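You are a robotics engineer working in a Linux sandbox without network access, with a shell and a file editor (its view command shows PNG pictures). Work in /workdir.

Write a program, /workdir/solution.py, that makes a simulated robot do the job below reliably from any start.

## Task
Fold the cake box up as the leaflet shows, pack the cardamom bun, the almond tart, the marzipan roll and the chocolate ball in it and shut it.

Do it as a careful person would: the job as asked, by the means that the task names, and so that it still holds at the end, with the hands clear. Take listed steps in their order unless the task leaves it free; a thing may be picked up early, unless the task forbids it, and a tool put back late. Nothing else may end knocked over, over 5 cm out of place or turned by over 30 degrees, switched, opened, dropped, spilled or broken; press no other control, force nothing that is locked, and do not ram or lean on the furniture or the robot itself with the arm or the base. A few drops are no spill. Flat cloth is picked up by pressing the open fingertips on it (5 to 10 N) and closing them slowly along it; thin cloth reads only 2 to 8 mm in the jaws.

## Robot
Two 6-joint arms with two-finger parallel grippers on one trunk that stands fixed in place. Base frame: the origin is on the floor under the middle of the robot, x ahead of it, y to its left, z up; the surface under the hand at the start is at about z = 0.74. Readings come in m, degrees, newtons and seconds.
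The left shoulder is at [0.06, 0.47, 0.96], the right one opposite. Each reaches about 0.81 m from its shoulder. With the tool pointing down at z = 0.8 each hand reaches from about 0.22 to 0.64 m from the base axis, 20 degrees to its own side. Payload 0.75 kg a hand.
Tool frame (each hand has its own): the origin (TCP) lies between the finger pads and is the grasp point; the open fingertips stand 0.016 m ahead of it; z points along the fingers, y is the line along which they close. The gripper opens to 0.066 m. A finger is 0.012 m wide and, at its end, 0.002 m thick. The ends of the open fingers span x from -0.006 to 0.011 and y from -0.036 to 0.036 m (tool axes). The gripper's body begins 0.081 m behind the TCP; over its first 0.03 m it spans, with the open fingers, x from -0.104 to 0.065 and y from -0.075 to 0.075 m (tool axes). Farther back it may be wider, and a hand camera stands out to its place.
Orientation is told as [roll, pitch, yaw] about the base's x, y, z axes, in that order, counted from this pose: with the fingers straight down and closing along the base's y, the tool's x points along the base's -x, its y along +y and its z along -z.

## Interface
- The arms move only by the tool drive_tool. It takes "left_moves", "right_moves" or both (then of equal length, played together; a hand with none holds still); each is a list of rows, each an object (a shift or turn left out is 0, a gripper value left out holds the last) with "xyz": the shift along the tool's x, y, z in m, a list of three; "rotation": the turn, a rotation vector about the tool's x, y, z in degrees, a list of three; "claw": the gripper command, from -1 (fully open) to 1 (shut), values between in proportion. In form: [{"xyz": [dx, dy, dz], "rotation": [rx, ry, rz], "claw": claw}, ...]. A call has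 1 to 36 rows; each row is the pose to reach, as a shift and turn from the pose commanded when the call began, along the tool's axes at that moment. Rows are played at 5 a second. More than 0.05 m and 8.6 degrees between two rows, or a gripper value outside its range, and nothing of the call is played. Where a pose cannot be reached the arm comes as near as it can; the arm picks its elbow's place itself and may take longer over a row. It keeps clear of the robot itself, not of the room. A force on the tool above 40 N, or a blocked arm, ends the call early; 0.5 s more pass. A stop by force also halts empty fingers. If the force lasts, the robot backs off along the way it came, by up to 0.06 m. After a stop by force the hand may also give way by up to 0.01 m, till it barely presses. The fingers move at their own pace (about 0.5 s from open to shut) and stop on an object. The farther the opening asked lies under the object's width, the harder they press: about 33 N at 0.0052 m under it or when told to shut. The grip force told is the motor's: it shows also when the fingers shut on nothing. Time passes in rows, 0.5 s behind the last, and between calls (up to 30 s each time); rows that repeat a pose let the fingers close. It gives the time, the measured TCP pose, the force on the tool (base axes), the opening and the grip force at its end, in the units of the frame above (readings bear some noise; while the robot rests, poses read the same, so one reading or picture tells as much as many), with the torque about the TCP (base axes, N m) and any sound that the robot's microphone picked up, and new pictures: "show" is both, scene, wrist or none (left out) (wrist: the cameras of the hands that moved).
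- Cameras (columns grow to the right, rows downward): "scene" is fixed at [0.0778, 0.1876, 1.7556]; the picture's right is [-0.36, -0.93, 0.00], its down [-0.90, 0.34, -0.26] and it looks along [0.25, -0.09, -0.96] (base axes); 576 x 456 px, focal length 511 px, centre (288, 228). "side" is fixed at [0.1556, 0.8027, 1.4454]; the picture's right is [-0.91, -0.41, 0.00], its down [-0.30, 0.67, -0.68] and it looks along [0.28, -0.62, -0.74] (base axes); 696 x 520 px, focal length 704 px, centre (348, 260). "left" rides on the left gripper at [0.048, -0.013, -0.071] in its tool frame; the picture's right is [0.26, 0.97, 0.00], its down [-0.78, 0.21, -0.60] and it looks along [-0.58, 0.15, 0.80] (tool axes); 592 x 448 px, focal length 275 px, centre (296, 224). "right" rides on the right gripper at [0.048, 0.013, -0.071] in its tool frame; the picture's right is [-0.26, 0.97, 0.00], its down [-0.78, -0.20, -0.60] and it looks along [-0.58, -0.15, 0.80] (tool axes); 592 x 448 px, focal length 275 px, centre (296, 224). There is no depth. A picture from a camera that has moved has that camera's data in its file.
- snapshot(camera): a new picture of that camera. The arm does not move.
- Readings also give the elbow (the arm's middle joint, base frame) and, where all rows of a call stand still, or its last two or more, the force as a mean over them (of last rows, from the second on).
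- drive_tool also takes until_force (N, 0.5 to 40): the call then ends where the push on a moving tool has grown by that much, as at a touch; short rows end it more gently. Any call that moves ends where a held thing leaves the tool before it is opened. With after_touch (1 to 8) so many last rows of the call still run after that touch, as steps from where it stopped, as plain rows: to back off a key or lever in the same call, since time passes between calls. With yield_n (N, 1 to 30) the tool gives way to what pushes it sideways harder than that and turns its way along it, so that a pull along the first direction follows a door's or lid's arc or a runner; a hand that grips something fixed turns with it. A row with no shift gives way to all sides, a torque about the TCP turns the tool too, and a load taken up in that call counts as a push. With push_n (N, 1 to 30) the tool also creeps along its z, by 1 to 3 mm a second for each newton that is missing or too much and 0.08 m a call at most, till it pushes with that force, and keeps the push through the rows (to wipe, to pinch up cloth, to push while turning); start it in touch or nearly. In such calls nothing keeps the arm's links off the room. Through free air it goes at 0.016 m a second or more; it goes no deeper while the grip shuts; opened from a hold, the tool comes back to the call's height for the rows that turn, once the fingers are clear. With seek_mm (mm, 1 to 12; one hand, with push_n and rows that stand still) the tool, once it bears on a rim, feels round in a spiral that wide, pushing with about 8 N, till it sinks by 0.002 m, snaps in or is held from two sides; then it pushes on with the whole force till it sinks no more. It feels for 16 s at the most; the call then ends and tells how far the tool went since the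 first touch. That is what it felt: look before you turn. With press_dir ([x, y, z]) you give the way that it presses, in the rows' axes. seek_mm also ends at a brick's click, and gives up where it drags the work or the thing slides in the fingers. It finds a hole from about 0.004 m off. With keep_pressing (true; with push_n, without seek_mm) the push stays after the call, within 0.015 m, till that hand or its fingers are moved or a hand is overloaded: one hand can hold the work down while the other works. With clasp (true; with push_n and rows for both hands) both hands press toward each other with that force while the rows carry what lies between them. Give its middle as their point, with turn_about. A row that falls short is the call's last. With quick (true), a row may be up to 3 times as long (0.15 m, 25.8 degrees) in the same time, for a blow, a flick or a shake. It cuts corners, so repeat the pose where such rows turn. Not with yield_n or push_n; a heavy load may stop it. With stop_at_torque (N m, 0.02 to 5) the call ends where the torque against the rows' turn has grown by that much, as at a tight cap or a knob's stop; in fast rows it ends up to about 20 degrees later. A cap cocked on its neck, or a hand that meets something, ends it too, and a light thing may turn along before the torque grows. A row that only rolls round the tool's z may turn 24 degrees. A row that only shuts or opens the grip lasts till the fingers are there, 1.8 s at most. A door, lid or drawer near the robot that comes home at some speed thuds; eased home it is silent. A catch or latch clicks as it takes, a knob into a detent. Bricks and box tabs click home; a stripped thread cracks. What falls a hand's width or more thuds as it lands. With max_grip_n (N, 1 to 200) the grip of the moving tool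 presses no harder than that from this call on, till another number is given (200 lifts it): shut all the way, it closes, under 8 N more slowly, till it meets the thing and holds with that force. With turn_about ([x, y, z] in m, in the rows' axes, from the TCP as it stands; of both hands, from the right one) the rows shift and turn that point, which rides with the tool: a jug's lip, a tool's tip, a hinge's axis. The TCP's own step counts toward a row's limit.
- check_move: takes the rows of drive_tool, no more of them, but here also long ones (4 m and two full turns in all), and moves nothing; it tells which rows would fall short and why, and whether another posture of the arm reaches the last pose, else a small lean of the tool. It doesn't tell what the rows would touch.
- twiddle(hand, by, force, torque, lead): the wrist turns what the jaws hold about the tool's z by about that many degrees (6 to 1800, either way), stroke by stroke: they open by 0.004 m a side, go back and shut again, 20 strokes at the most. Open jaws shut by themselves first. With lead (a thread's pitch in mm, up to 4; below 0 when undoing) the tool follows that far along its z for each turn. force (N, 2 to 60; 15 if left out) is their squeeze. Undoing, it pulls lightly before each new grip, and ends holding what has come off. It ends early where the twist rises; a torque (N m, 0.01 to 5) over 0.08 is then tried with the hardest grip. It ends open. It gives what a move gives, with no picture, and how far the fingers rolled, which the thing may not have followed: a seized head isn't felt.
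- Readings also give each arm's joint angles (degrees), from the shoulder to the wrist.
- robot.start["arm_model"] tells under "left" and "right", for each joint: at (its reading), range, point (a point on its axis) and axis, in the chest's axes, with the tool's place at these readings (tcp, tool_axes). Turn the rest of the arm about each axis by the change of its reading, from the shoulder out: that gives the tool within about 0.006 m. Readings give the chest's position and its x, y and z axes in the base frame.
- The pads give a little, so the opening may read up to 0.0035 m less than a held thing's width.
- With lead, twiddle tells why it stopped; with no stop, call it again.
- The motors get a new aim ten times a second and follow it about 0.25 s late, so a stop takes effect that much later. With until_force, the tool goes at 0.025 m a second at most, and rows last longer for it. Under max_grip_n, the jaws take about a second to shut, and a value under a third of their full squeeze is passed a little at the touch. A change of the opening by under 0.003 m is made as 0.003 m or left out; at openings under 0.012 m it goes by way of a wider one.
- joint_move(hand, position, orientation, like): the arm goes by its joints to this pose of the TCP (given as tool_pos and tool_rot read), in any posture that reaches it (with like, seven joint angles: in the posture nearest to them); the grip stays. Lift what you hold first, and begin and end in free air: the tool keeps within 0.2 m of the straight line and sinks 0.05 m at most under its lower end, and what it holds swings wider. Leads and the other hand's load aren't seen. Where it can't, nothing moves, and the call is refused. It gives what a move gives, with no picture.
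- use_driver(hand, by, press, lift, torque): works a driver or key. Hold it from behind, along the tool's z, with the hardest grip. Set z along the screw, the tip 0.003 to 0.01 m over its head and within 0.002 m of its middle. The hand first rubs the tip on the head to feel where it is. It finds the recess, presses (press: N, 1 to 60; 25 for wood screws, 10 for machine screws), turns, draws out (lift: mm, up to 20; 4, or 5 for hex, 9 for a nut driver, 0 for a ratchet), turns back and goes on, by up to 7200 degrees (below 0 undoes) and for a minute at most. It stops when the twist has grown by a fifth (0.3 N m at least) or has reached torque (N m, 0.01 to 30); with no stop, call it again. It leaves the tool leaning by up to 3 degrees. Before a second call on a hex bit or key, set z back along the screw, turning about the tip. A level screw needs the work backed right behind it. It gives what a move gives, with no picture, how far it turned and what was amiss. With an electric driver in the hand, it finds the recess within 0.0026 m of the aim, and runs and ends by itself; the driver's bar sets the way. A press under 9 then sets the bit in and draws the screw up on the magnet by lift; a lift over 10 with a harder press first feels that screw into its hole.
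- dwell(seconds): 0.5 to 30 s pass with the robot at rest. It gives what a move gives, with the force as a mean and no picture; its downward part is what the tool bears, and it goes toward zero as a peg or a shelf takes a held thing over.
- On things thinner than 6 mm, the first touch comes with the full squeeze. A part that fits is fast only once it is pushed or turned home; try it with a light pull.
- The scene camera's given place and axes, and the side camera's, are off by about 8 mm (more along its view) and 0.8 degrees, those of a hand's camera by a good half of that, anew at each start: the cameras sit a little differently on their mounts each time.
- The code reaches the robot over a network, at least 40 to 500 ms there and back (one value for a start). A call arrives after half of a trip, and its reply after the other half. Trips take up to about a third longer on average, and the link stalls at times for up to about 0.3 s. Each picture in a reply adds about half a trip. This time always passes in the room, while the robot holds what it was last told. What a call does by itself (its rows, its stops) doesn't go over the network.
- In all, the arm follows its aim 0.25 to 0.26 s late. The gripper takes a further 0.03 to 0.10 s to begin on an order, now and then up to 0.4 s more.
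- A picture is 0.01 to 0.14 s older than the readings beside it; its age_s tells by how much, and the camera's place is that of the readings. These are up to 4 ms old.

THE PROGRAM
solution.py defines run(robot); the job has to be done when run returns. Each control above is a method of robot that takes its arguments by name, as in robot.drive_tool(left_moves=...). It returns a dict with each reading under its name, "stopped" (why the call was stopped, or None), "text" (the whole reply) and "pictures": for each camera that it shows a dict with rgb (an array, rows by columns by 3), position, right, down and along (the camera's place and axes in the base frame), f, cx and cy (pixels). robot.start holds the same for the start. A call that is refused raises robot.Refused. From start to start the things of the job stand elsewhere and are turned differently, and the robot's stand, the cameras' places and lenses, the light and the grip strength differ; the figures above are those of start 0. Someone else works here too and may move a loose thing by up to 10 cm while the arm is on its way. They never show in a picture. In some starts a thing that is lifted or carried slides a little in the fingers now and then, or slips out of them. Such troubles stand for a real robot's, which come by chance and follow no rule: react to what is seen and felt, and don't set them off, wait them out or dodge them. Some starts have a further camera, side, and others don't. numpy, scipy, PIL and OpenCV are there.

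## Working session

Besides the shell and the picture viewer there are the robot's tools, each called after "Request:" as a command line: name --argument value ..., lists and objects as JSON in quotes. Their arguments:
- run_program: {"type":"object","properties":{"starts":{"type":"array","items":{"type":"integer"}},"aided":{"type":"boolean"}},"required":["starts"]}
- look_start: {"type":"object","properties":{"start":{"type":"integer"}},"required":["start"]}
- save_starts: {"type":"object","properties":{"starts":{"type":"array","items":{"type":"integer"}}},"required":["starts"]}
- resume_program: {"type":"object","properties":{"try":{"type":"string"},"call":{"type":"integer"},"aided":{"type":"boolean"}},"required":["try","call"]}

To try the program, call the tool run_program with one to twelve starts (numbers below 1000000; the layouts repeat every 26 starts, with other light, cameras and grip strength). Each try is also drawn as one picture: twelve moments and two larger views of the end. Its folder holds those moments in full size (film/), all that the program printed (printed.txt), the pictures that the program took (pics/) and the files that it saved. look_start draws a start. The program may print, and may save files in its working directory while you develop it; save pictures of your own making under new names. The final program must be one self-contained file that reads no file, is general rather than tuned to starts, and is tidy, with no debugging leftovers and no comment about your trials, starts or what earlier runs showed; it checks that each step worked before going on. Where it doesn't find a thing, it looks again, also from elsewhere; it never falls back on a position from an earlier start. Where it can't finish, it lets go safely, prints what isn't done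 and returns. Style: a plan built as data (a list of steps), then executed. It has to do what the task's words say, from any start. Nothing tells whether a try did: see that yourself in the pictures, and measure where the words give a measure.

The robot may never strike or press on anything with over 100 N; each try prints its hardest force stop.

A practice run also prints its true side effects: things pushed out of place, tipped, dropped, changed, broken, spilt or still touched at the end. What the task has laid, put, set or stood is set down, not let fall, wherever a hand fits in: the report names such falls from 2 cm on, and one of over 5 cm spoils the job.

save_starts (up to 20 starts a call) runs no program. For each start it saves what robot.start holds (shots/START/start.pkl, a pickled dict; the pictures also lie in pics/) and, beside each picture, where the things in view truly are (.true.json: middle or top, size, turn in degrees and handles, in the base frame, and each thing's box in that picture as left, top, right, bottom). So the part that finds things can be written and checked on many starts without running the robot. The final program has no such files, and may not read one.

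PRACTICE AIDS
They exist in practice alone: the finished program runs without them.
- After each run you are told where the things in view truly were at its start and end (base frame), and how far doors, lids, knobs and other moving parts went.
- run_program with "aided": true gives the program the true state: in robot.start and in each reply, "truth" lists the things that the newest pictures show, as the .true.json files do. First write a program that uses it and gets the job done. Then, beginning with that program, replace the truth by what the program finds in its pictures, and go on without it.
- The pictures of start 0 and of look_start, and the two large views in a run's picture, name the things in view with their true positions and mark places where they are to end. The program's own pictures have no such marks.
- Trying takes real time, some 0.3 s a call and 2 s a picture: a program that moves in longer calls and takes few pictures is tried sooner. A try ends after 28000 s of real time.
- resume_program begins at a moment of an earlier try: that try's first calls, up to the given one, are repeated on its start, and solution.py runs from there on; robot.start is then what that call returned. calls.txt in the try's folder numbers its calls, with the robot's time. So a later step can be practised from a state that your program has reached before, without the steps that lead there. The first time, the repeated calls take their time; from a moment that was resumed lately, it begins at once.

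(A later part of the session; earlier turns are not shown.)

```bash
cd /workdir; cat dev/prim3.py; cat dev/e43.py
```

```text
def borne(A):
    J=fk(A.h,A.qm,True)[:3,1]; return (-J@A.F-2*A.sl[1]-.9*A.sl[2])/-J[2]
class Press:
    "one hand bears on the table with about N newtons; pose(row, n) gives a way point"
    def __init__(s,b,h,N,pose): s.b=b; s.h=h; s.A=b.arm[h]; s.N=N; s.n=N*.7; s.pose=pose; s.tr=[]
    def go(s,rows,chunk=3,hold=0,gain=.45,show='none',vel=.04,**kw):
        for i in range(0,len(rows),chunk):
            last=i+chunk>=len(rows)
            r=s.b.go(**{s.h:[s.pose(x,s.n) for x in rows[i:i+chunk]]},vel=vel,w=8.01,hold=hold*last,show=show if last else 'none',**kw)
            if r['stopped'] and 'held' not in r['stopped']: s.n*=.75; s.tr.append('X'); continue
            s.e=min(s.N-borne(s.A),(32-np.linalg.norm(s.A.F))*1.5); s.n=np.clip(s.n+np.clip(s.e*gain,-6,6),3,50); s.tr.append(f'{borne(s.A):.0f}')
    def build(s,row):
        s.e=9
        for i in range(6):
            s.go([row],hold=1,gain=.9)
            if abs(s.e)<2.5: break
        s.tr=[f'n{s.n:.0f}']
    def off(s,up=.08):
        p,R=s.A.des; s.b.go(**{s.h:[(p,R),(p+[0,0,up],R)]},show='wrist',hold=1); s.b.refit('scene')
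def seat(b,f,N,d,th=0,w=66):
    def pose(row,n):
        th,w,g=row; return (f.at(d,3+2*cs(th)[1]),f.O(th),None if g is None else g/1000,f.F(0,-n),-f.sg*w/2000)
    p,R,_,_,o=pose((th,w,w),0)
    b.jgo(**{f.h:(p+[0,0,.07]-R[:,1]*o,R,w/1000)})
    b.go(**{f.h:[(p+[0,0,.01],R,None,None,o)]},free=True,hold=1)
    b.go(**{f.h:[(p,R,None,None,o)]},vel=.004)
    P=Press(b,f.h,N,pose); P.build((th,w,None)); return P
def leave(P,th):
    w=P.A.w*1000; ws=np.linspace(w,66,max(3,int(th/7)+2))[1:]; P.n*=.55
    P.go([(th,ws[0],ws[0])]+[(a,x,x) for a,x in zip(ramp(th,0,len(ws)),ws)],chunk=30,max_grip_n=200); P.off()
def first4(b,f,N=24,G=10,D=4,top=34):
    A=b.arm[f.h]; L=f.L; w=min(66,L+D+5); w1=L+D; a=-1.3; P=seat(b,f,N,-D,a,w)
    drop=lambda: -np.radians(tilt(b,f))*w; tq=lambda: A.T@A.R[:,0]*f.sg; T0=tq()
    for i in range(12):
        if abs(tq()-T0)>.35 and drop()>1.9 or drop()>2.9: break
        a-=np.clip((2.2-drop())*.6,.25,.7); P.go([(a,w,None)],hold=1,gain=.3)
    o=[P.tr[0],f'a{a:.1f} {drop():.1f}:{tq()-T0:.2f}']; P.tr=[]
    P.go([(a,x,w1-10) for x in (w,(w+w1)/2,w1)],hold=6,max_grip_n=G)
    o+=[f'| {A.w*1000-w1:.1f}/{A.gf:.0f} {drop():.1f}']
    for c in ramp(a,top,6):
        w=A.w*1000
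        if A.gf<2 and w<w1-D-2 or w<w1-8: break
        P.go([(x,w,None) for x in ramp(a,c,6 if a<10 else 3)],chunk=9,show='wrist' if c>top-1 else 'none'); a=c
        o+=[f'{A.w*1000-w1:.1f}/{A.gf:.0f}']
    m=f.ang(); tr=P.tr[:]; leave(P,max(a,1)); log('---',b.n,short(f),G,*o,'F',*tr,m,'=>',f.ang())
def again(b,f,N=22,G=6,top=45,Dm=22,wait=1):
    A=b.arm[f.h]; L=f.L; rho=f.ang(); D=min(Dm,61-L*cs(rho)[0],rho*.6); P=seat(b,f,N,-D)
    w=D+L*cs(rho)[0]; P.go([(0,x,0) for x in ramp(66,w,3)],hold=6,max_grip_n=G); o=[f'D{D:.0f} {A.w*1000-w:.0f}/{A.gf:.0f} |']
    e=np.sqrt(max(0,L*L-min(L,A.w*1000-D+1)**2))
    def wid(t): c,s=cs(t); return D*c+np.sqrt(max(4,L*L-(e+D*s)**2))
    for a,c in zip(np.linspace(0,top,7),ramp(0,top,6)):
        k=A.w*1000-wid(a); P.go([(t,max(3,wid(t)+k),None) for t in ramp(a,c,3)]); o+=[f'{A.w*1000:.0f}/{A.gf:.0f}']
    P.go([(top,A.w*1000,None)],hold=wait*5,show='wrist'); m=f.ang(); tr=P.tr[:]
    leave(P,top); log('---',b.n,'  again',*o,'F',*tr,m,'=>',f.ang())
def fold(b,f,goal=152,N=19,G=20,top=42,wait=6):
    A=b.arm[f.h]; D=min(42,60-f.L*cs(f.ang())[0]); P=seat(b,f,N,-D); w=(D-1)*cs(goal)[1]/cs(goal-top)[1]
    P.go([(t,66,None) for t in ramp(0,top,10)],chunk=2)
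    P.go([(top,x,x) for x in ramp(66,w,12)],hold=3,max_grip_n=G); o=[goal,f'D{D:.0f} w{w:.0f}',st(b,f),'F',*P.tr]
    b.dwell(wait); b.snap('left'); sd=f.name.split()[0]; o+=['|',f.ang()]; P.n*=.6
    P.go([(top,x,x) for x in ramp(w,66,6)]+[(t,66,None) for t in ramp(top,0,6)],chunk=30,max_grip_n=200); P.off()
    log('---',b.n,'  fold',*o,'=>',f.ang(),b.ang(sd+' front ear') if 'side' in f.name else '',np.round(b.c[:2]*1000))
def ear(b,sx,sy,a1=160,R=44,N=22,h='left',wait=3,r=28,lift=7):
    name=('right' if sx>0 else 'left')+(' back' if sy>0 else ' front')+' ear'; A=b.arm[h]; side=name.split()[0]+' side'
    ab=b.ang(name); a0=max(0,ab); out=max(0,50*cs(b.ang(side))[0])
    u=lambda a: np.array([-sx*cs(a)[1],sy*cs(a)[0]]); O=np.array([sx*91.4,sy*73.3]); Pt=O+R*u(a1)
    hd=lambda v: np.degrees(np.arctan2(v[1],v[0])); sl=hd(u(a0-80))
    path=[]; aa=np.linspace(a0,a1-5,15)
    for a in aa:
        C=O+np.interp(a,[a0,a1],[r,R])*u(a)+(3+max(0,out*cs(a)[0])*.5)*u(a-90); v=C-Pt; path.append((hd(v),min(66,np.linalg.norm(v))))
    S=np.degrees(np.unwrap(np.radians([sl]+[p[0] for p in path]))); Wd=[66]+[p[1] for p in path]
    def pose(row,n=0,z=3):
        s,w,a=row; d=np.array(cs(s)); k=np.array([sx*np.interp(a,[35,90],[-7,3]),0]); v=k-d*(k@d)+lift*d
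        return (b.W(*Pt,z),b.B@lean(hd(v),np.linalg.norm(v),s+180*flip),w/1000,[0,0,-n],(-1 if flip==0 else 1)*w/2000)
    cost=[]
    for flip in (0,1):
        try: cost.append(abs(np.unwrap([A.toq(*pose((s,0,0))[:2])[5] for s in S])).max())
        except ValueError: cost.append(9)
    flip=int(np.argmin(cost)); r0=(sl,66,a0)
    p,Rr,_,_,o=pose(r0,z=85); b.jgo(**{h:(p-Rr[:,1]*o,Rr,.066)})
    b.go(**{h:[pose(r0,z=12)]},free=True,hold=1,vel=.02); b.go(**{h:[pose(r0)]},vel=.004)
    P=Press(b,h,N,pose); P.build(r0); o=[flip,round(ab)]; rows=list(zip(S[1:],Wd[1:],aa))
    P.go(rows[:9],vel=.025,show='wrist'); o+=[round(b.ang(name)),round(b.ang(side))]
    P.go(rows[9:],vel=.025,hold=wait*5,show='wrist'); o+=['|',round(b.ang(name)),round(b.ang(side)),f'{A.w*1000:.0f}/{A.gf:.0f} F',*P.tr]
    k=int(np.argmin(np.abs(aa-.52*a1))); s=S[1+k]; w=min(66,Wd[1+k]+12); P.n*=.7
    P.go([(a,x,99) for a,x in zip(ramp(S[-1],s,6),ramp(Wd[-1],w,6))],chunk=9,vel=.02); P.off(.085)
    log('---',b.n,name,*o,'=>',b.ang(name),b.ang(side),np.round(b.c[:2]*1000),round(rvec(b.B)[2]))
def raise_(b,F,home,goal,yaw=0,tol=.012):
    k=0
    for i in range(9):
        a=F(b).ang()
        if a>=goal: return True
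        place(b,home,yaw,tol)
        if a<7: first4(b,F(b),G=(9,8,11)[i%3],top=34 if F is not IW else 44)
        elif a<62: again(b,F(b))
        else:
            fold(b,F(b),min(160,max(140,goal+67+3*k))); k+=1
            if k>2: return
def prefix2(robot):
    b=prefixL(robot); b.jgo(left=(np.array([0.30,0.42,0.98]),R0)); W=b.W; B=b.B
    for p,R in [(W(40,-150,130),lean(90,20,90)),(W(40,-60,100),lean(70,40,130)),(W(0,-70,110),lean(110,35,180)),(W(0,-100,90),lean(90,35,60)),(W(-20,-170,110),lean(90,5,170)),(W(-30,-160,120),lean(120,20,0))]:
        try: b.jgo(right=(p,B@R,0.066),show='wrist')
        except ValueError as e: log('--- skip',str(e)[:80])
    a=b.arm['right']; a.x=calibrate('right',[p for p in b.shots if p['cam']=='right'],b.c,b.B); a.des=a.tip(a.q)
    b.jgo(right=(np.array([0.30,-0.35,0.98]),R0)); return b
def upright(b,sx):
    carry(b,b.c[:2],rvec(b.B)[2],sx)
def run(robot):
    b=prefix2(robot)
    with quiet():
      try:
        P1=(.36,.19); P2=(.418,.21)
        raise_(b,RS,P1,60,tol=.025); raise_(b,RW,(.36,.15),65,6,.02); raise_(b,LF_,(.37,.16),65,3,.03)
        raise_(b,LS,P2,60); raise_(b,LW,P2,65); raise_(b,IW,P2,7,tol=.02)
        P1=(.39,.22)
        raise_(b,LS,P1,86,tol=.018); raise_(b,RS,P1,86,tol=.03)
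        for sx,sy in ((-1,1),(-1,-1),(1,1),(1,-1)):
            place(b,P1 if sx<0 else (.36,.225),tol=.02); ear(b,sx,sy)
        upright(b,-1); carry(b,(.335,.11),-5); b.refit('scene'); log('---',b.n,'done')
      except ValueError as e: log('---',b.n,str(e)[:200])
```

```bash
cd /workdir; cat dev/prim.py; cat dev/kin.py
```

```text
def cs(a): return np.cos(np.radians(a)),np.sin(np.radians(a))
class Flap:
    def __init__(s,b,name,x,y,az,L,spin,h='left'):
        s.b=b; s.h=h; s.name=name; s.H=np.array([x,y,1.5]); s.az=az; s.u=np.r_[cs(az),0]; s.L=L; s.spin=spin; s.sg=1 if cs(az-spin)[0]>0 else -1
    def ang(s): return round(s.b.ang(s.name)+(s.b.ang('wall top') if s.name=='inner wall' else 0),1)
    def at(s,d,z): return s.b.W(*(s.H+s.u*d+[0,0,z-1.5]))
    def on(s,a,r): c,n=cs(a); return s.at(r*c,1.5+r*n)
    def O(s,a): return s.b.B@lean(s.az,a,s.spin)
    def F(s,d,z): return s.b.B@(s.u*d+[0,0,z])
def drag(b,goal,yaw,N=20,h='left',pt=(20,0),spin=0):
    W=b.W; R=b.B@lean(0,0,spin); p=W(*pt,3); F=np.array([0,0,-N])
    b.jgo(**{h:(p+[0,0,.08],R,0.066)}); b.go(**{h:[(p+[0,0,.01],R)]},free=True,hold=1)
    b.go(**{h:[(p,R),(p,R,None,F)]},vel=.004,hold=1)
    b.c=np.array([*goal,0.74]); b.B=rv([0,0,yaw]); R1=b.B@lean(0,0,spin); p1=W(*pt,3); u=unit(p1-p)*N*.21
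    b.go(**{h:[(p,R,None,F+u),(p1,R1,None,F+u)]},vel=.012,w=3,hold=3,tag='drag')
    b.go(**{h:[(p1,R1,None,F),(p1,R1),(p1+[0,0,.09],R1)]},hold=1); b.refit('scene')
def seat(b,f,N,d,th=-3.0,w=.066):
    R=f.O(th); p=f.at(d,3); F=f.F(0,-N); o=-f.sg*w/2
    b.jgo(**{f.h:(p+[0,0,.07]-R[:,1]*o,R,w)})
    b.go(**{f.h:[(p+[0,0,.01],R,None,None,o)]},free=True,hold=1)
    b.go(**{f.h:[(p,R,None,None,o),(p,R,None,F,o)]},vel=.004,hold=1)
def stroke(b,f,rows,N,pull,**kw):
    "rows: (d of inner tip, lean, true width mm, asked width mm)"
    way=[]; s=unit((f.at(0,0)-SH[f.h])*[1,1,0])@b.B@f.u
    for d,th,w,g in rows: R=f.O(th); way.append((f.at(d,3),R,None if g is None else g/1000,f.F(-pull,-N*np.interp(th,[8,25],[.92+.08*s,.8+.2*s])),-f.sg*w/2000))
    return b.go(**{f.h:way},vel=.04,w=8.01,**kw)
def IW(b): return Flap(b,'inner wall',0,-129.7,-90,58.3,90)
def LF_(b): return Flap(b,'lid flap',0,273,90,45.3,90)
def RW(b): return Flap(b,'right lid wing',86.3,200,0,46.1,0)
def LW(b): return Flap(b,'left lid wing',-86.3,200,180,46.1,0)
def RS(b): return Flap(b,'right side',91.4,0,0,53.5,0)
def LS(b): return Flap(b,'left side',-91.4,0,180,53.5,0)
def press(b,h,p,R,w,N):
    b.jgo(**{h:(p+[0,0,.07],R,w)}); b.go(**{h:[(p+[0,0,.01],R)]},free=True,hold=1)
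    b.go(**{h:[(p,R),(p,R,None,[0,0,-N])]},vel=.004,hold=1,tag='press')
def unpress(b,h,up=.08):
    p,R=b.arm[h].des; b.go(**{h:[(p,R),(p+[0,0,up],R)]},hold=1)
def slide(b,h,goal,yaw,N=12):
    p,R=b.arm[h].des; B=rv([0,0,yaw]); c=np.array([*goal,.74]); p1=c+B@b.B.T@(p-b.c); R1=B@b.B.T@R; F=np.array([0,0,-N]); u=unit(p1-p)*N*.2
    b.go(**{h:[(p,R,None,F+u),(p1,R1,None,F+u),(p1,R1,None,F)]},vel=.012,w=3,hold=2,tag='slide'); b.refit('scene')

def ramp(a,b,n): return np.linspace(a,b,n+1)[1:]
def tilt(b,f):
    a=b.arm[f.h]; p,R=a.tip(a.qm); return np.degrees(np.arcsin(R[2,1]*f.sg))

def st(b,f):
    a=b.arm[f.h]; p,R=a.tip(a.qm); pi=p-R[:,1]*f.sg*a.w/2
    return f'{a.w*1000:.1f}/{a.gf:.0f} z{(pi[2]-.74)*1000:.1f} t{tilt(b,f):.1f} F{a.F[2]:.0f}'
class quiet:
    def __enter__(s): global log; s.l=log; log=lambda *a:s.l(*a) if a[0] in('STOP','---','TEXT') else None
    def __exit__(s,*a): global log; log=s.l
def level(b,f,N,d,w,drop):
    want=-np.degrees(drop/(f.L-d)); a0=want; seat(b,f,N,d,a0,w/1000)
    for i in range(4):
        e=want-tilt(b,f)
        if abs(e)<.3: break
        a0+=np.clip(e*1.2,-1.5,1.5); stroke(b,f,[(d,a0,w,None)],N,0,hold=1)
    return a0
def leave(b,f,d,th,w,N):
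    ws=np.linspace(w,66,max(3,int(th/7)+2))[1:]
    stroke(b,f,[(d,th,ws[0],ws[0])]+[(d,a,x,x) for a,x in zip(ramp(th,0,len(ws)),ws)],N*.6,0,max_grip_n=200)
    p,R=b.arm[f.h].des; b.go(**{f.h:[(p,R),(p+[0,0,.07],R)]},show='wrist',hold=1); b.refit('scene')
def first(b,f,N=24,G=12,top=48,d=-1):
    A=b.arm[f.h]; L=f.L; w=min(66,L-d+7); w1=L-d
    a0=level(b,f,15,d,w,2.4)
    stroke(b,f,[(d,a0,w,0),(d,a0,(w+w1)/2,0),(d,a0,w1,0)],15,0,hold=5,max_grip_n=G); w=A.w*1000; o=[st(b,f)]
    for n in (12,10,8):
        if A.w*1000<L-2.2: break
        stroke(b,f,[(d,a0,w,None)],n,0,hold=2); o+=[f'{A.w*1000:.1f}']
    stroke(b,f,[(d,a0-.5,w,None)],N,0,hold=1); a0-=.5
    for i in range(4):
        if tilt(b,f)<-np.degrees(2.5/w1) or A.w*1000<L-5: break
        a0-=.7; stroke(b,f,[(d,a0,w,None)],N,0,hold=1)
    o+=[i,st(b,f)]; w=A.w*1000
    for a,c in ((a0,20),(20,top)):
        stroke(b,f,[(d,x,w,None) for x in ramp(a,c,16 if a<0 else 10)],N,0,hold=1,show='wrist'); o+=['|',st(b,f),f.ang()]
        if A.gf<2: break
    leave(b,f,d,c,A.w*1000,N); log('---',f.name,*o,'=>',f.ang(),np.round(b.c[:2]*1000)); return f.ang()>8
def again(b,f,N=24,G=8,top=46,Dm=22,wait=3):
    A=b.arm[f.h]; L=f.L; rho=f.ang(); D=min(Dm,61-L*cs(rho)[0],rho*.6); seat(b,f,N,-D,0)
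    w=D+L*cs(rho)[0]; stroke(b,f,[(-D,0,x,0) for x in ramp(66,w,3)],N,0,hold=4,max_grip_n=G,show='wrist'); o=[round(D),st(b,f),f.ang()]
    e=np.sqrt(max(0,L*L-(A.w*1000-D+1)**2))
    def wid(t): c,s=cs(t); return D*c+np.sqrt(max(4,L*L-(e+D*s)**2))
    for a,c in ((0,top/2),(top/2,top)):
        stroke(b,f,[(-D,t,wid(t),None) for t in ramp(a,c,8)],N,0,hold=2,show='wrist'); o+=['|',round(wid(c)),st(b,f),f.ang()]
    stroke(b,f,[(-D,top,A.w*1000,None)],N,0,hold=wait*5,show='wrist'); o+=['|',st(b,f),f.ang()]
    leave(b,f,-D,top,A.w*1000,N); log('---','  ',*o,'=>',f.ang(),np.round(b.c[:2]*1000))
def crease(b,f,goal=68):
    with quiet():
        for i in range(6):
            if f.ang()>8 or first(b,f): break
        for i in range(4):
            if 8<f.ang()<goal: again(b,f,wait=6 if f.ang()>40 else 2)

def carry(b,goal,yaw,sx=1,h='left',y=0,spin=0):
    a=b.ang('right side' if sx>0 else 'left side'); R=b.B@lean(0,0,spin); p=b.W(sx*(91.4+45/np.tan(np.radians(a))),y,22); up=np.array([0,0,.06])
    b.jgo(**{h:(p+up,R,.04)}); b.go(**{h:[(p,R)]},free=True,hold=1,vel=.015)
    b.go(**{h:[(p,R,0)]},hold=4,max_grip_n=20)
    b.c=np.array([*goal,0.74]); b.B=rv([0,0,yaw]); R=b.B@lean(0,0,spin); p=b.W(sx*91.4,y,23)
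    b.go(**{h:[(p,R)]},vel=.015,w=4,hold=1,tag='carry')
    b.go(**{h:[(p,R,.04),(p,R),(p+up,R)]},hold=1,max_grip_n=200,vel=.015); b.refit('scene')
def ear(b,sx,sy,a1=158,R=44,N=22,h='left',wait=2,r=28,lift=7):
    name=('right' if sx>0 else 'left')+(' back' if sy>0 else ' front')+' ear'; A=b.arm[h]; side=name.split()[0]+' side'
    a0=max(0,b.ang(name)); out=50*cs(b.ang(side))[0]
    u=lambda a: np.array([-sx*cs(a)[1],sy*cs(a)[0]]); O=np.array([sx*91.4,sy*73.3]); P=O+R*u(a1)
    hd=lambda v: np.degrees(np.arctan2(v[1],v[0])); sl=hd(u(a0-80))
    path=[]; aa=np.linspace(a0,a1-7,15)
    for a in aa:
        C=O+np.interp(a,[a0,a1],[r,R])*u(a)+(3+max(0,out*cs(a)[0])*.5)*u(a-90); v=C-P; path.append((hd(v),min(66,np.linalg.norm(v))))
    S=np.degrees(np.unwrap(np.radians([sl]+[p[0] for p in path]))); Wd=[66]+[p[1] for p in path]
    def pose(s,w,flip,z=3,F=None,a=0):
        d=np.array(cs(s)); k=np.array([sx*np.interp(a,[35,90],[-7,6]),0]); v=k-d*(k@d)+lift*d
        return (b.W(*P,z),b.B@lean(hd(v),np.linalg.norm(v),s+180*flip),w/1000,F,(-1 if flip==0 else 1)*w/2000)
    def cost(flip):
        try: q=np.unwrap([A.toq(*pose(s,0,flip)[:2])[5] for s in S]); return abs(q).max()
        except ValueError: return 9
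    flip=min((0,1),key=cost); F=[0,0,-N]
    p,Rr,_,_,o=pose(sl,66,flip,85,a=a0); b.jgo(**{h:(p-Rr[:,1]*o,Rr,.066)})
    b.go(**{h:[pose(sl,66,flip,12,a=a0)]},free=True,hold=1,vel=.02); b.go(**{h:[pose(sl,66,flip,a=a0),pose(sl,66,flip,F=F,a=a0)]},vel=.004,hold=1,show='wrist'); o=[flip,b.ang(name)]
    rows=[pose(s,w,flip,F=F,a=a) for s,w,a in zip(S[1:],Wd[1:],aa)]
    for k in (rows[:3],rows[3:9],rows[9:]):
        b.go(**{h:k},w=8,show='wrist',hold=wait*5 if k[-1] is rows[-1] else 0); o+=['|',round(b.ang(name)),round(b.ang(side)),f'{A.w*1000:.0f}/{A.gf:.0f} F{A.F[2]:.0f} y{rvec(b.frame()[1])[2]:.0f}']
    k=int(np.argmin(np.abs(aa-.52*a1))); s=S[1+k]; w=min(66,Wd[1+k]+12)
    b.go(**{h:[pose(a,x,flip,F=F,a=99) for a,x in zip(ramp(S[-1],s,6),ramp(Wd[-1],w,6))]+[pose(s,w,flip,a=99),pose(s,w,flip,85,a=99)]},w=8,vel=.02,hold=1); b.refit('scene')
    log('---',b.n,name,*o,'=>',b.ang(name),b.ang(side),np.round(b.c[:2]*1000),round(rvec(b.B)[2]))

def FW(b): return Flap(b,'front wall',0,-76.5,-90,61,90)
def front(b,f,N=22,G=12,top=44,d=5):
    A=b.arm[f.h]; seat(b,f,N,d,-1); w=f.L-d
    stroke(b,f,[(d,-1,x,0) for x in ramp(66,w,3)],N,0,hold=5,max_grip_n=G,show='wrist'); o=[st(b,f)]
    for a,c in ((-1,20),(20,top)):
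        stroke(b,f,[(d,x,w,None) for x in ramp(a,c,8)],N,0,hold=1,show='wrist'); o+=['|',st(b,f),f.ang()]
    leave(b,f,d,c,A.w*1000,N); log('---',b.n,f.name,*o,'=>',f.ang(),np.round(b.c[:2]*1000))

def tell(b,tag,h='right'):
    A=b.arm[h]; p,R=A.tip(A.qm); c,B=b.frame()
    log('---',b.n,tag,*[round(b.ang(n)) for n in ('front wall','wall top','inner wall')],'|',*[round(b.ang(n)) for n in ('right side','left side','right front ear','left front ear')],'|',np.round(B.T@(p-c)*1000),f'{A.w*1000:.1f}/{A.gf:.0f}',np.round(B.T@A.F),'box',np.round(c[:2]*1000),round(rvec(B)[2]),b.truth['cake box']['tilt'] or '')
def anchor(b,N=24):
    press(b,'left',b.W(0,45,3),b.B@lean(-90,30,90),0,N)
def roll(b,upto=9):
    f=Flap(b,'front wall',0,-76.5,-90,61,90,'right'); A=b.arm['right']
    def row(u,z,lam,w,Fu=0,Fz=0,g=None): return (f.at(u,z),f.O(-lam),(w if g is None else g)/1000,f.F(Fu,Fz),f.sg*w/2000)
    if b.ang('front wall')<10:
        e=np.array([60,0])+38*np.array(cs(b.ang('inner wall')+b.ang('wall top')))
        def held(a,w,up=0): u,z=Rz(np.radians(a))[:2,:2]@e; return (f.at(u,z+1.5+up),f.O(a/7),w/1000)
        b.jgo(right=held(0,34,60)); b.go(right=[held(0,34)],free=True,hold=1,vel=.015)
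        b.go(right=[held(0,0)],hold=5,max_grip_n=8,show='wrist'); tell(b,'gripped')
        b.go(right=[held(a,0)+([0,0,3],) for a in (8,16,24,32,40,48)],vel=.007,hold=5,show='wrist'); tell(b,'lift')
        b.go(right=[held(35,0),held(25,0),held(25,40),held(25,40),held(25,40,40)],vel=.015,hold=1,show='wrist',max_grip_n=200); tell(b,'back')
    p,R,_,_,o=row(72,85,40,66); b.go(right=[(p-R[:,1]*o+[0,0,.01],R,.066),row(72,12,40,66)],vel=.03,w=8,free=True)
    b.go(right=[row(58,6,40,66)],free=True,hold=1,vel=.015,show='wrist'); tell(b,'landed')
    arc=lambda a: row(40*cs(a)[0]+2*cs(a)[1],1.5+40*cs(a)[1]-2*cs(a)[0],40,66,-a/30*cs(a)[1],a/30*cs(a)[0])
    b.go(right=[row(44,10,40,66)]+[arc(a) for a in (30,45,60)],vel=.008,hold=1,show='wrist'); tell(b,'arc60')
    b.go(right=[arc(a) for a in (75,85)],vel=.008,hold=2,show='wrist'); tell(b,'arc85')
    b.save('raised'); U=5
    for tag,rows,kw in (('unlean',[row(U,41,l,w,-2,z) for l,w,z in ((33,55,0),(26,46,-1),(18,44,-3),(9,42,-5),(0,40,-6))],{}),
        ('down1',[row(U-1,z,0,w,0,-8) for z,w in ((33,39),(25,37))],{}),
        ('down2',[row(U-1,z,0,w,0,-10) for z,w in ((18,34),(12,30))],{}),
        ('close1',[row(3,10,0,w,0,-6) for w in (26,22)],dict(max_grip_n=15)),
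        ('close2',[row(3,9,0,w,0,-6) for w in (18,14)],dict(max_grip_n=20)),
        ('squeeze',[row(2,8,0,10,0,-6,g=0)],dict(max_grip_n=200)),
        ('pull',[row(2,8,0,10,0,-18,g=0)],{})):
        r=b.go(right=rows,vel=.008,hold=4,show='wrist',**kw); tell(b,tag)
        if r['stopped'] and 'held' not in r['stopped']: return
    b.save('squeezed')
    b.go(right=[row(4,12,0,16),row(8,12,0,26),row(12,14,0,40)],hold=3,show='wrist',max_grip_n=200); tell(b,'open')
    b.save('opened')

def roll2(b,x0=0):
    f=Flap(b,'front wall',x0,-76.5,-90,61,90,'right'); A=b.arm['right']
    def row(u,z,lam,w,Fu=0,Fz=0,g=None): return (f.at(u,z),f.O(-lam),(w if g is None else g)/1000,f.F(Fu,Fz),-f.sg*w/2000)
    e=60+51.6*cs(b.ang('inner wall')+b.ang('wall top'))[0]
    b.jgo(right=row(e+40,90,30,0)[:3]); b.go(right=[row(e+16,30,30,0),row(e+6,5,30,0)],free=True,hold=1,vel=.015)
    arc=lambda a,lam,w: row(95*cs(a)[0],1.5+95*cs(a)[1],lam,w,-2*cs(a)[1],2*cs(a)[0])
    over=lambda a,lam,w: row(-4+40*cs(a)[0],57+40*cs(a)[1],lam,w,-4*cs(a)[1],4*cs(a)[0])
    steps=[('under',[row(e-11,5,30,0)],{}),('arc45',[arc(a,30,0) for a in (10,20,32,45)],{}),('arc90',[arc(a,30,0) for a in (57,69,80,90)],{}),
        ('over135',[over(a,l,w) for a,l,w in ((105,25,10),(120,20,20),(135,15,30))],{}),
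        ('over180',[over(a,l,w) for a,l,w in ((150,10,40),(165,5,48),(180,0,50))],{}),
        ('down0',[row(u,z,0,w,0,-6) for u,z,w in ((-42,48,48),(-38,40,43))],{}),
        ('down1',[row(u,z,0,w,0,-8) for u,z,w in ((-35,33,39),(-33,25,37))],{}),
        ('down2',[row(u,z,0,w,0,-10) for u,z,w in ((-30,18,34),(-26,12,30))],{}),
        ('close1',[row(3-w,10,0,w,0,-6) for w in (26,22)],dict(max_grip_n=15)),
        ('close2',[row(3-w,9,0,w,0,-4) for w in (18,14)],dict(max_grip_n=20)),
        ('squeeze',[row(-8,8,0,10,0,-2,g=0)],dict(max_grip_n=200))]
    for tag,rows,kw in steps:
        r=b.go(right=rows,vel=.01,hold=3,show='wrist',**kw); tell(b,tag)
        if r['stopped'] and 'held' not in r['stopped']: return
    b.save('squeezed')
    b.go(right=[row(-12,10,0,16),row(-16,12,0,24)],hold=3,show='wrist',max_grip_n=200); tell(b,'open')
    b.save('opened')

def roll3(b,x0=0,ell=36):
    f=Flap(b,'front wall',x0,-76.5,-90,61,90,'right'); A=b.arm['right']; V=lambda a: np.array(cs(a))
    def row(u,z,lam,w,Fu=0,Fz=0,g=None): return (f.at(u,z),f.O(-lam),(w if g is None else g)/1000,f.F(Fu,Fz),-f.sg*w/2000)
    def cfg(h0,rel,lam,w=None,F=4):
        h1=max(min(10,(rel-22)/2),rel-117); psi=h0+rel; H1=53.2*V(h0)+[0,1.5]; H2=H1+6.7*V(h0+h1)
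        p=H2+ell*V(psi)+(1.5+(52-ell)*np.tan(np.radians(np.clip(113-lam-psi,0,40))))*V(psi-90)+([2,0] if psi<200 else [0,0])
        if w is None: j=V(-lam); n=V(h0-90); w=max((H1+2*n-p)@j,(2-(p-[0,1.5])@n)/(j@n))
        return row(*p,lam,w,*(F*V(min(psi+90,h0+185))))
    e=60+51.6*cs(b.ang('inner wall')+b.ang('wall top'))[0]
    b.jgo(right=row(e+40,90,30,0)[:3]); b.go(right=[row(e+16,30,30,0),row(e+6,6,30,0)],free=True,hold=1,vel=.015)
    steps=[('h25',[row(e-9,6,30,0),cfg(5,38,30,0,2),cfg(25,48,30,0,3)],{}),('h62',[cfg(45,52,30,0,3),cfg(62,56,30,25,3)],{}),
        ('r92',[cfg(72,64,30,50,3),cfg(76,78,28,48,3),cfg(78,92,25,None,3)],{}),
        ('r120',[cfg(79,105,20,None,3),cfg(80,120,15)],dict(max_grip_n=12)),('r150',[cfg(81,135,10,F=6),cfg(82,150,5,F=8)],{}),
        ('r165',[cfg(84,158,2,F=8),cfg(86,165,0,F=8)],{}),
        ('squeeze',[cfg(88,172,0),row(-8,24,0,9,0,-3,g=0)],dict(max_grip_n=14)),
        ('drag',[row(-8,22,0,9,0,-22,g=0),row(-8,6,0,9,0,-24,g=0)],{})]
    for tag,rows,kw in steps:
        r=b.go(right=rows,vel=.008 if tag!='drag' else .003,hold=4,show='wrist',**kw); tell(b,tag); b.save(str(b.n),True)
        if r['stopped'] and 'held' not in r['stopped'] or b.ang('front wall')<3: return
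    b.go(right=[row(-8,10,0,9,g=0),row(-12,10,0,16),row(-16,10,0,24)],hold=3,show='wrist',max_grip_n=200); tell(b,'open')
    b.save('opened')

def fold(b,f,goal=155,D=38,N=24,G=20,top=45,wait=10):
    A=b.arm[f.h]; seat(b,f,N,-D,0); w=D*cs(goal)[1]/cs(goal-top)[1]
    stroke(b,f,[(-D,t,66,None) for t in ramp(0,top,8)],N,0)
    stroke(b,f,[(-D,top,x,x) for x in ramp(66,w,12)],N,0,hold=3,max_grip_n=G,show='wrist'); o=[goal,round(w,1),st(b,f),f.ang()]
    b.dwell(min(30,wait))
    if wait>30: b.dwell(wait-30)
    b.snap('left'); sd=f.name.split()[0]; o+=['|',f.ang(),b.ang(sd+' front ear'),b.ang(sd+' back ear')]
    stroke(b,f,[(-D,top,x,x) for x in ramp(w,66,6)]+[(-D,t,66,None) for t in ramp(top,0,6)],N*.7,0,max_grip_n=200)
    p,R=A.des; b.go(**{f.h:[(p,R),(p+[0,0,.08],R)]},show='wrist',hold=1); b.refit('scene')
    log('---','  fold',*o,'=>',f.ang(),b.ang(sd+' front ear'),b.ang(sd+' back ear'),np.round(b.c[:2]*1000))
def first2(b,f,N=26,G=9,top=46,d=-3):
    A=b.arm[f.h]; L=f.L; w=min(66,L-d+7); w1=L-d; HH=lambda: (b.ang('wall top'),b.ang('inner wall'))
    a0=level(b,f,15,d,w,2.4)
    stroke(b,f,[(d,a0,w,None)],N,0,hold=1)
    for i in range(3):
        if tilt(b,f)<-np.degrees(2.3/w1): break
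        a0-=.7; stroke(b,f,[(d,a0,w,None)],N,0,hold=1)
    stroke(b,f,[(d,a0,w,0),(d,a0,(w+w1)/2,0),(d,a0,w1,0)],N,0,hold=5,max_grip_n=G); w=A.w*1000; o=[st(b,f)]
    for a,c in ((a0,18),(18,30),(30,top)):
        stroke(b,f,[(d,x,w,None) for x in ramp(a,c,14 if a<0 else 5)],N,0,hold=1,show='wrist'); o+=['|',st(b,f),*HH()]
        if A.gf<2 or A.w<.03: break
    leave(b,f,d,c,A.w*1000,N); log('---','first2',*o,'=>',*HH(),np.round(b.c[:2]*1000)); return f.ang()>8
def prefixL(robot):
    b=Bot(robot); W=b.W; B=b.B
    b.jgo(left=(np.array([0.30,0.42,0.98]),R0),right=(np.array([0.30,-0.35,0.98]),R0)); b.snap('scene')
    for p,R in [(W(30,150,130),lean(0,0,0)),(W(40,60,110),lean(-90,30,30)),(W(40,-60,100),lean(-60,20,90)),(W(0,60,110),lean(180,25,90)),(W(-40,120,130),lean(180,15,170)),(W(20,200,130),lean(90,15,140))]:
        try: b.jgo(left=(p,B@R,0.066),show='wrist')
        except ValueError as e: log('skip',str(e)[:80])
    a=b.arm['left']; a.x=calibrate('left',[p for p in b.shots if p['cam']=='left'],b.c,b.B); a.des=a.tip(a.q); return b
def first3(b,f,N,G,D,extra,stops=(1,7,13,19,30,44)):
    A=b.arm[f.h]; L=f.L; w=min(66,L+D+6); w1=L+D; a0=-2.; n=N*.8; seat(b,f,n,-D,a0,w/1000)
    def trim(a,w,tol=2):
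        nonlocal n
        for i in range(3):
            e=N-A.F[2]
            if abs(e)<tol: break
            n=np.clip(n+np.clip(e,-8,8),5,45); stroke(b,f,[(-D,a,w,None)],n,0,hold=1)
    trim(a0,w); T=[tilt(b,f)]
    for i in range(6):
        a0-=.8; stroke(b,f,[(-D,a0,w,None)],n,0,hold=1); T.append(tilt(b,f))
        if T[-1]<-1.9 and T[-2]-T[-1]<.3: break
    a0+=.8-extra; stroke(b,f,[(-D,a0,w,None)],n,0,hold=1); trim(a0,w)
    stroke(b,f,[(-D,a0,w,0),(-D,a0,(w+w1)/2,0),(-D,a0,w1,0)],n,0,hold=6,max_grip_n=G)
    o=[f'n{n:.0f} a{a0:.1f} T{T[-1]:.1f} {A.w*1000-w1:.1f}/{A.gf:.0f} t{tilt(b,f):.1f} F{A.F[2]:.0f}']; w=A.w*1000; a=a0
    for c in stops:
        if A.gf<2 or A.w*1000<w1-D-7: break
        stroke(b,f,[(-D,x,w,None) for x in ramp(a,c,8)],n,0,hold=1,show='wrist' if c>1 else 'none'); a=c
        o+=[f'|{A.w*1000-w1:.1f}/{A.gf:.0f} F{A.F[2]:.0f} t{tilt(b,f):.0f}'+(f' {f.ang()-tilt(b,f):.1f}' if c>1 else '')]; w=A.w*1000
        n=np.clip(n+np.clip((N-A.F[2])*.5,-4,4),5,45)
    leave(b,f,-D,max(a,1),max(A.w*1000,20),n); log('---',''.join(k[0] for k in f.name.split()),N,G,D,*o,'=>',f.ang(),b.ang('wall top') if 'inner' in f.name else ''); return f.ang()>8
def first4(b,f,N=25,G=10,D=4,stops=(10,21,32)):
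    A=b.arm[f.h]; L=f.L; w=min(66,L+D+5); w1=L+D; a=-1.; n=10; seat(b,f,n,-D,a,w/1000)
    drop=lambda: -np.radians(tilt(b,f))*w; tq=lambda: A.T@A.R[:,0]*f.sg
    T0=None; o=[]
    for i in range(16):
        e=N-A.F[2]; ready=abs(e)<4
        if ready and T0 is None and a<-1.2: T0=tq()
        if T0 is not None: o.append(f'{drop():.1f}:{tq()-T0:.2f}')
        if T0 is not None and (abs(tq()-T0)>.35 and drop()>1.9 or drop()>2.9) and e<6: break
        n=np.clip(n+np.clip(e*.9,-6,6),3,40)
        if e<8: a-=np.clip((2.2-drop())*.6,.25,.6)
        if stroke(b,f,[(-D,a,w,None)],n,0,hold=1)['stopped']: n=8
    o=[f'n{n:.0f} a{a:.1f} T{T0 or 0:.1f}']+o[-3:]
    stroke(b,f,[(-D,a,w,w1-5),(-D,a,(w+w1)/2,w1-5),(-D,a,w1,w1-5)],n,0,hold=6,max_grip_n=G)
    o+=[f'| {A.w*1000-w1:.1f}/{A.gf:.0f} {drop():.1f} F{A.F[2]:.0f}']; w=A.w*1000
    for c in stops:
        if A.gf<3: break
        stroke(b,f,[(-D,x,w,None) for x in ramp(a,c,12 if a<0 else 7)],n,0,hold=1,show='wrist'); a=c
        o+=[f'|{A.w*1000-w1:.1f}/{A.gf:.0f} F{A.F[2]:.0f} {f.ang()-tilt(b,f):.1f}']; w=A.w*1000
        n=np.clip(n+np.clip((N-A.F[2])*.5,-4,4),3,40)
    leave(b,f,-D,max(a,1),A.w*1000,n); log('---',''.join(k[0] for k in f.name.split()),G,*o,'=>',f.ang(),b.ang('wall top') if 'inner' in f.name else ''); return f.ang()>7
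def away(b,h='left'):
    p,R=b.arm[h].des; b.go(**{h:[(p,R,.066),(p+[0,0,.08],R)]},max_grip_n=200); b.refit('scene')
import numpy as np, cv2, pickle, os, time, sys
from scipy.spatial.transform import Rotation as Rot
np.set_printoptions(precision=4, suppress=True, linewidth=200)
R0 = np.diag([-1., 1., -1.])
def rpy2R(a): return Rot.from_euler('xyz', a, degrees=True).as_matrix() @ R0
def rv(v): return cv2.Rodrigues(np.radians(np.array(v,float)))[0]
def rvec(R): return Rot.from_matrix(R).as_rotvec(degrees=True)
def unit(v): v=np.array(v,float); return v/np.linalg.norm(v)
def axes(z, y):
    z=unit(z); y=np.array(y,float); y=unit(y-z*(y@z)); return np.column_stack([np.cross(y,z),y,z])
def Rx(a): c,s=np.cos(a),np.sin(a); return np.array([[1,0,0],[0,c,-s],[0,s,c]])
def Ry(a): c,s=np.cos(a),np.sin(a); return np.array([[c,0,s],[0,1,0],[-s,0,c]])
def Rz(a): c,s=np.cos(a),np.sin(a); return np.array([[c,-s,0],[s,c,0],[0,0,1]])
RT=np.array([[0,0,1],[0,1,0],[-1,0,0.]])
SH={'left':np.array([0.06,0.47,0.96]),'right':np.array([0.06,-0.47,0.96])}
SG={'left':np.array([-1,1,1,-1,1,-1.]),'right':np.ones(6)}
LU=np.hypot(0.3,0.05955); AU=np.arctan2(0.05955,0.3); LF=0.3; LT=0.1998
QLO=np.radians([-175,-104,2,-175,-105,-175]); QHI=np.radians([175,70,178,175,126,175])
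def qread(h,r): return np.radians(np.array(r[h+'_joint angles'])[[0,1,3,4,5,6]])*SG[h]
def fk(h,q,jac=False):
    A=Rz(q[0]); e=SH[h]+A@Ry(q[1])@[0.05955,0,0.3]; F=A@Ry(q[1]+q[2]-np.pi/2); w=e+F[:,0]*LF
    G=F@Rx(q[3]); H=G@Ry(q[4]); R=H@Rx(q[5])@RT; p=w+R[:,2]*LT
    if not jac: return p,R
    ax=[np.array([0,0,1.]),A[:,1],A[:,1],F[:,0],G[:,1],H[:,0]]; pt=[SH[h],SH[h],e,w,w,w]
    return np.array([np.r_[np.cross(a,p-o),a] for a,o in zip(ax,pt)]).T
def ik(h,p,R,near):
    w=p-R[:,2]*LT-SH[h]; a=np.arctan2(w[1],w[0]); r=np.hypot(w[0],w[1]); d=np.linalg.norm(w)
    if d>LU+LF-1e-4: return None
    b=np.arctan2(r,w[2])-np.arccos((LU**2+d*d-LF**2)/(2*LU*d)); el=np.pi-np.arccos((LU**2+LF**2-d*d)/(2*LU*LF))
    q2=b-AU; q3=el+AU
    M=(Rz(a)@Ry(q2+q3-np.pi/2)).T@R@RT.T
    best=None
    for sg in (1,-1):
        q5=sg*np.arccos(np.clip(M[0,0],-1,1)); q4=np.arctan2(sg*M[1,0],-sg*M[2,0]); q6=np.arctan2(sg*M[0,1],sg*M[0,2])
        q=np.array([a,q2,q3,q4,q5,q6])
        if best is None or np.abs(q-near).sum()<np.abs(best-near).sum(): best=q
    return best
```

Request:
run_program --starts '[28,48,45]' --aided true

```text
start 28: the program ran to its end; ended at 1272 s after 989 calls; force stops 18, the hardest at 52 N; side effects: none; picture: runs/062_start28/film.png
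truly, at the start (base frame, m): cake box middle [0.364, 0.149, 0.741], turned -4.0 degrees; cardamom bun middle [0.411, -0.212, 0.757], turned -89.0 degrees; cake box inside top [0.364, 0.151, 0.743], turned -4.0 degrees; almond tart middle [0.505, -0.293, 0.757], turned -5.0 degrees; marzipan roll middle [0.504, -0.206, 0.756], turned 6.0 degrees; chocolate ball middle [0.41, -0.295, 0.759], turned -89.0 degrees; cake box left front ear middle [0.239, 0.055, 0.741], turned to -0.0 degrees (shut 90.0, open 0.0); cake box front wall middle [0.357, 0.046, 0.741], turned to -0.0 degrees (shut 90.0, open 0.0); cake box wall top middle [0.355, 0.017, 0.741], turned to -0.0 degrees (shut 90.0, open 0.0); cake box left side middle [0.246, 0.158, 0.741], turned to -0.0 degrees (shut 90.0, open 0.0); cake box inner wall middle [0.353, -0.013, 0.741], turned to -0.0 degrees (shut 90.0, open 0.0); cake tray middle [0.459, -0.251, 0.745], turned -89.0 degrees; cake box left back ear middle [0.253, 0.26, 0.741], turned to 0.0 degrees (shut 90.0, open 0.0); cake box right front ear middle [0.475, 0.039, 0.741], turned to -0.0 degrees (shut 90.0, open 0.0); cake box back wall middle [0.371, 0.252, 0.741], turned to -0.0 degrees (shut 90.0, open 0.0); cake box right side middle [0.482, 0.141, 0.741], turned to -0.0 degrees (shut 90.0, open 0.0)
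truly, at the end (base frame, m): cake box middle [0.335, 0.108, 0.742], turned -5.0 degrees; cardamom bun middle [0.411, -0.212, 0.757], turned -89.0 degrees; cake box inside top [0.336, 0.109, 0.743], turned -5.0 degrees; almond tart middle [0.505, -0.293, 0.757], turned -5.0 degrees; marzipan roll middle [0.504, -0.206, 0.756], turned 6.0 degrees; chocolate ball middle [0.41, -0.295, 0.759], turned -89.0 degrees; cake box right side middle [0.428, 0.1, 0.768], turned to 87.3 degrees (shut 90.0, open 0.0); cake box right front ear middle [0.392, 0.026, 0.769], turned to 83.4 degrees (shut 90.0, open 0.0); cake box right back ear middle [0.406, 0.179, 0.769], turned to 82.1 degrees (shut 90.0, open 0.0); cake box front wall middle [0.327, 0.005, 0.742], turned to 0.1 degrees (shut 90.0, open 0.0); cake box back wall middle [0.344, 0.21, 0.742], turned to -0.0 degrees (shut 90.0, open 0.0); cake box left front ear middle [0.266, 0.037, 0.769], turned to 85.0 degrees (shut 90.0, open 0.0); cake box wall top middle [0.324, -0.025, 0.742], turned to 2.5 degrees (shut 90.0, open 0.0); cake box left back ear middle [0.278, 0.196, 0.769], turned to 69.8 degrees (shut 90.0, open 0.0); cake box left side middle [0.244, 0.115, 0.768], turned to 88.8 degrees (shut 90.0, open 0.0); cake box inner wall middle [0.322, -0.053, 0.749], turned to 12.7 degrees (shut 90.0, open 0.0)
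truly, parts that move: cake box left front ear turns from 90 (shut) to 0 (open) degrees: -0 at the start, -39.4 to 149.7 on the way, 85 at the end; cake box front wall turns from 90 (shut) to 0 (open) degrees: -0 at the start, -0.5 to 0.7 on the way, 0.1 at the end; cake box wall top turns from 90 (shut) to 0 (open) degrees: -0 at the start, -0 to 15.6 on the way, 2.5 at the end; cake box left side turns from 90 (shut) to 0 (open) degrees: -0 at the start, -0 to 149.6 on the way, 88.8 at the end; cake box inner wall turns from 90 (shut) to 0 (open) degrees: -0 at the start, -0 to 34.7 on the way, 12.7 at the end; cake box left back ear turns from 90 (shut) to 0 (open) degrees: 0 at the start, -39.4 to 123.6 on the way, 69.8 at the end; cake box right front ear turns from 90 (shut) to 0 (open) degrees: -0 at the start, -26.5 to 145.5 on the way, 83.4 at the end; cake box back wall turns from 90 (shut) to 0 (open) degrees: -0 at the start, -0.3 to 2.9 on the way, -0 at the end

start 48: the program ran to its end; ended at 1337 s after 1554 calls; force stops 35, the hardest at 61 N; side effects: none; picture: runs/062_start48/film.png
truly, at the start (base frame, m): cake box middle [0.378, 0.155, 0.741], turned 2.0 degrees; cardamom bun middle [0.369, -0.141, 0.757], turned -163.0 degrees; cake box inside top [0.378, 0.156, 0.743], turned 2.0 degrees; almond tart middle [0.316, -0.253, 0.757], turned -79.0 degrees; marzipan roll middle [0.399, -0.229, 0.756], turned -68.0 degrees; chocolate ball middle [0.288, -0.162, 0.759], turned -163.0 degrees; cake box front wall middle [0.381, 0.052, 0.741], turned to -0.0 degrees (shut 90.0, open 0.0); cake box left side middle [0.26, 0.151, 0.741], turned to -0.0 degrees (shut 90.0, open 0.0); cake box wall top middle [0.382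, 0.022, 0.741], turned to -0.0 degrees (shut 90.0, open 0.0); cake box left front ear middle [0.263, 0.049, 0.741], turned to -0.0 degrees (shut 90.0, open 0.0); cake box inner wall middle [0.383, -0.008, 0.741], turned to -0.0 degrees (shut 90.0, open 0.0); cake tray middle [0.344, -0.198, 0.745], turned -163.0 degrees; cake box back wall middle [0.375, 0.258, 0.741], turned to -0.0 degrees (shut 90.0, open 0.0); cake box right side middle [0.496, 0.159, 0.741], turned to -0.0 degrees (shut 90.0, open 0.0); cake box right front ear middle [0.499, 0.056, 0.741], turned to -0.0 degrees (shut 90.0, open 0.0); cake box left back ear middle [0.257, 0.253, 0.741], turned to 0.0 degrees (shut 90.0, open 0.0)
truly, at the end (base frame, m): cake box middle [0.335, 0.112, 0.742], turned -5.0 degrees; cardamom bun middle [0.369, -0.141, 0.757], turned -163.0 degrees; cake box inside top [0.335, 0.114, 0.743], turned -5.0 degrees; almond tart middle [0.316, -0.253, 0.757], turned -79.0 degrees; marzipan roll middle [0.399, -0.229, 0.756], turned -68.0 degrees; chocolate ball middle [0.288, -0.162, 0.759], turned -163.0 degrees; cake box right side middle [0.427, 0.104, 0.768], turned to 88.2 degrees (shut 90.0, open 0.0); cake box right front ear middle [0.392, 0.029, 0.769], turned to 79.7 degrees (shut 90.0, open 0.0); cake box right back ear middle [0.405, 0.184, 0.769], turned to 80.4 degrees (shut 90.0, open 0.0); cake box front wall middle [0.326, 0.009, 0.742], turned to 0.1 degrees (shut 90.0, open 0.0); cake box back wall middle [0.344, 0.215, 0.742], turned to -0.0 degrees (shut 90.0, open 0.0); cake box wall top middle [0.324, -0.02, 0.742], turned to 8.3 degrees (shut 90.0, open 0.0); cake box left back ear middle [0.279, 0.195, 0.769], turned to 82.0 degrees (shut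 90.0, open 0.0); cake box left front ear middle [0.264, 0.036, 0.769], turned to 72.2 degrees (shut 90.0, open 0.0); cake box left side middle [0.244, 0.12, 0.768], turned to 88.7 degrees (shut 90.0, open 0.0); cake box inner wall middle [0.321, -0.049, 0.748], turned to 3.3 degrees (shut 90.0, open 0.0)
truly, parts that move: cake box front wall turns from 90 (shut) to 0 (open) degrees: -0 at the start, -0.5 to 0.7 on the way, 0.1 at the end; cake box left side turns from 90 (shut) to 0 (open) degrees: -0 at the start, -0 to 148.9 on the way, 88.7 at the end; cake box wall top turns from 90 (shut) to 0 (open) degrees: -0 at the start, -0 to 27.6 on the way, 8.3 at the end; cake box left front ear turns from 90 (shut) to 0 (open) degrees: -0 at the start, -37.4 to 128.5 on the way, 72.2 at the end; cake box inner wall turns from 90 (shut) to 0 (open) degrees: -0 at the start, -0 to 18.2 on the way, 3.3 at the end; cake box back wall turns from 90 (shut) to 0 (open) degrees: -0 at the start, -1.3 to 0.3 on the way, -0 at the end; cake box right side turns from 90 (shut) to 0 (open) degrees: -0 at the start, -0 to 148.5 on the way, 88.2 at the end; cake box right front ear turns from 90 (shut) to 0 (open) degrees: -0 at the start, -35.2 to 141.1 on the way, 79.7 at the end

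start 45: the program ran to its end; ended at 1051 s after 1181 calls; force stops 27, the hardest at 47 N; side effects: none; picture: runs/062_start45/film.png
truly, at the start (base frame, m): cake box middle [0.314, 0.13, 0.741], turned -5.0 degrees; cardamom bun middle [0.374, -0.297, 0.757], turned 47.0 degrees; cake box inside top [0.314, 0.132, 0.743], turned -5.0 degrees; almond tart middle [0.364, -0.173, 0.757], turned 131.0 degrees; marzipan roll middle [0.304, -0.236, 0.756], turned 142.0 degrees; chocolate ball middle [0.433, -0.238, 0.759], turned 47.0 degrees; cake box front wall middle [0.305, 0.027, 0.741], turned to -0.0 degrees (shut 90.0, open 0.0); cake box wall top middle [0.303, -0.002, 0.741], turned to -0.0 degrees (shut 90.0, open 0.0); cake box right front ear middle [0.423, 0.018, 0.741], turned to -0.0 degrees (shut 90.0, open 0.0); cake box inner wall middle [0.3, -0.032, 0.741], turned to -0.0 degrees (shut 90.0, open 0.0); cake box right side middle [0.432, 0.12, 0.741], turned to -0.0 degrees (shut 90.0, open 0.0); cake box left front ear middle [0.188, 0.038, 0.741], turned to -0.0 degrees (shut 90.0, open 0.0); cake box left side middle [0.196, 0.14, 0.741], turned to -0.0 degrees (shut 90.0, open 0.0); cake box back wall middle [0.323, 0.233, 0.741], turned to -0.0 degrees (shut 90.0, open 0.0); cake tray middle [0.367, -0.236, 0.745], turned 47.0 degrees; cake box right back ear middle [0.44, 0.223, 0.741], turned to 0.0 degrees (shut 90.0, open 0.0)
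truly, at the end (base frame, m): cake box middle [0.334, 0.109, 0.742], turned -5.0 degrees; cardamom bun middle [0.374, -0.297, 0.757], turned 47.0 degrees; cake box inside top [0.334, 0.111, 0.743], turned -5.0 degrees; almond tart middle [0.364, -0.173, 0.757], turned 131.0 degrees; marzipan roll middle [0.304, -0.236, 0.756], turned 142.0 degrees; chocolate ball middle [0.433, -0.238, 0.759], turned 47.0 degrees; cake box right side middle [0.427, 0.101, 0.768], turned to 86.7 degrees (shut 90.0, open 0.0); cake box right front ear middle [0.391, 0.027, 0.77], turned to 82.9 degrees (shut 90.0, open 0.0); cake box right back ear middle [0.405, 0.181, 0.77], turned to 79.9 degrees (shut 90.0, open 0.0); cake box front wall middle [0.325, 0.006, 0.742], turned to 0.1 degrees (shut 90.0, open 0.0); cake box back wall middle [0.343, 0.212, 0.742], turned to -0.2 degrees (shut 90.0, open 0.0); cake box left front ear middle [0.265, 0.04, 0.768], turned to 86.2 degrees (shut 90.0, open 0.0); cake box wall top middle [0.322, -0.024, 0.742], turned to 2.3 degrees (shut 90.0, open 0.0); cake box left back ear middle [0.279, 0.191, 0.768], turned to 82.8 degrees (shut 90.0, open 0.0); cake box left side middle [0.243, 0.117, 0.768], turned to 89.4 degrees (shut 90.0, open 0.0); cake box inner wall middle [0.319, -0.052, 0.747], turned to 9.2 degrees (shut 90.0, open 0.0)
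truly, parts that move: cake box front wall turns from 90 (shut) to 0 (open) degrees: -0 at the start, -0.1 to 0.2 on the way, 0.1 at the end; cake box wall top turns from 90 (shut) to 0 (open) degrees: -0 at the start, -0 to 16.4 on the way, 2.3 at the end; cake box right front ear turns from 90 (shut) to 0 (open) degrees: -0 at the start, -25.4 to 146.6 on the way, 82.9 at the end; cake box inner wall turns from 90 (shut) to 0 (open) degrees: -0 at the start, -0 to 29.6 on the way, 9.2 at the end; cake box right side turns from 90 (shut) to 0 (open) degrees: -0 at the start, -0 to 145.4 on the way, 86.7 at the end; cake box left front ear turns from 90 (shut) to 0 (open) degrees: -0 at the start, -58.5 to 152.8 on the way, 86.2 at the end; cake box left side turns from 90 (shut) to 0 (open) degrees: -0 at the start, -0 to 154.8 on the way, 89.4 at the end; cake box back wall turns from 90 (shut) to 0 (open) degrees: -0 at the start, -0.7 to 0.3 on the way, -0.2 at the end
```

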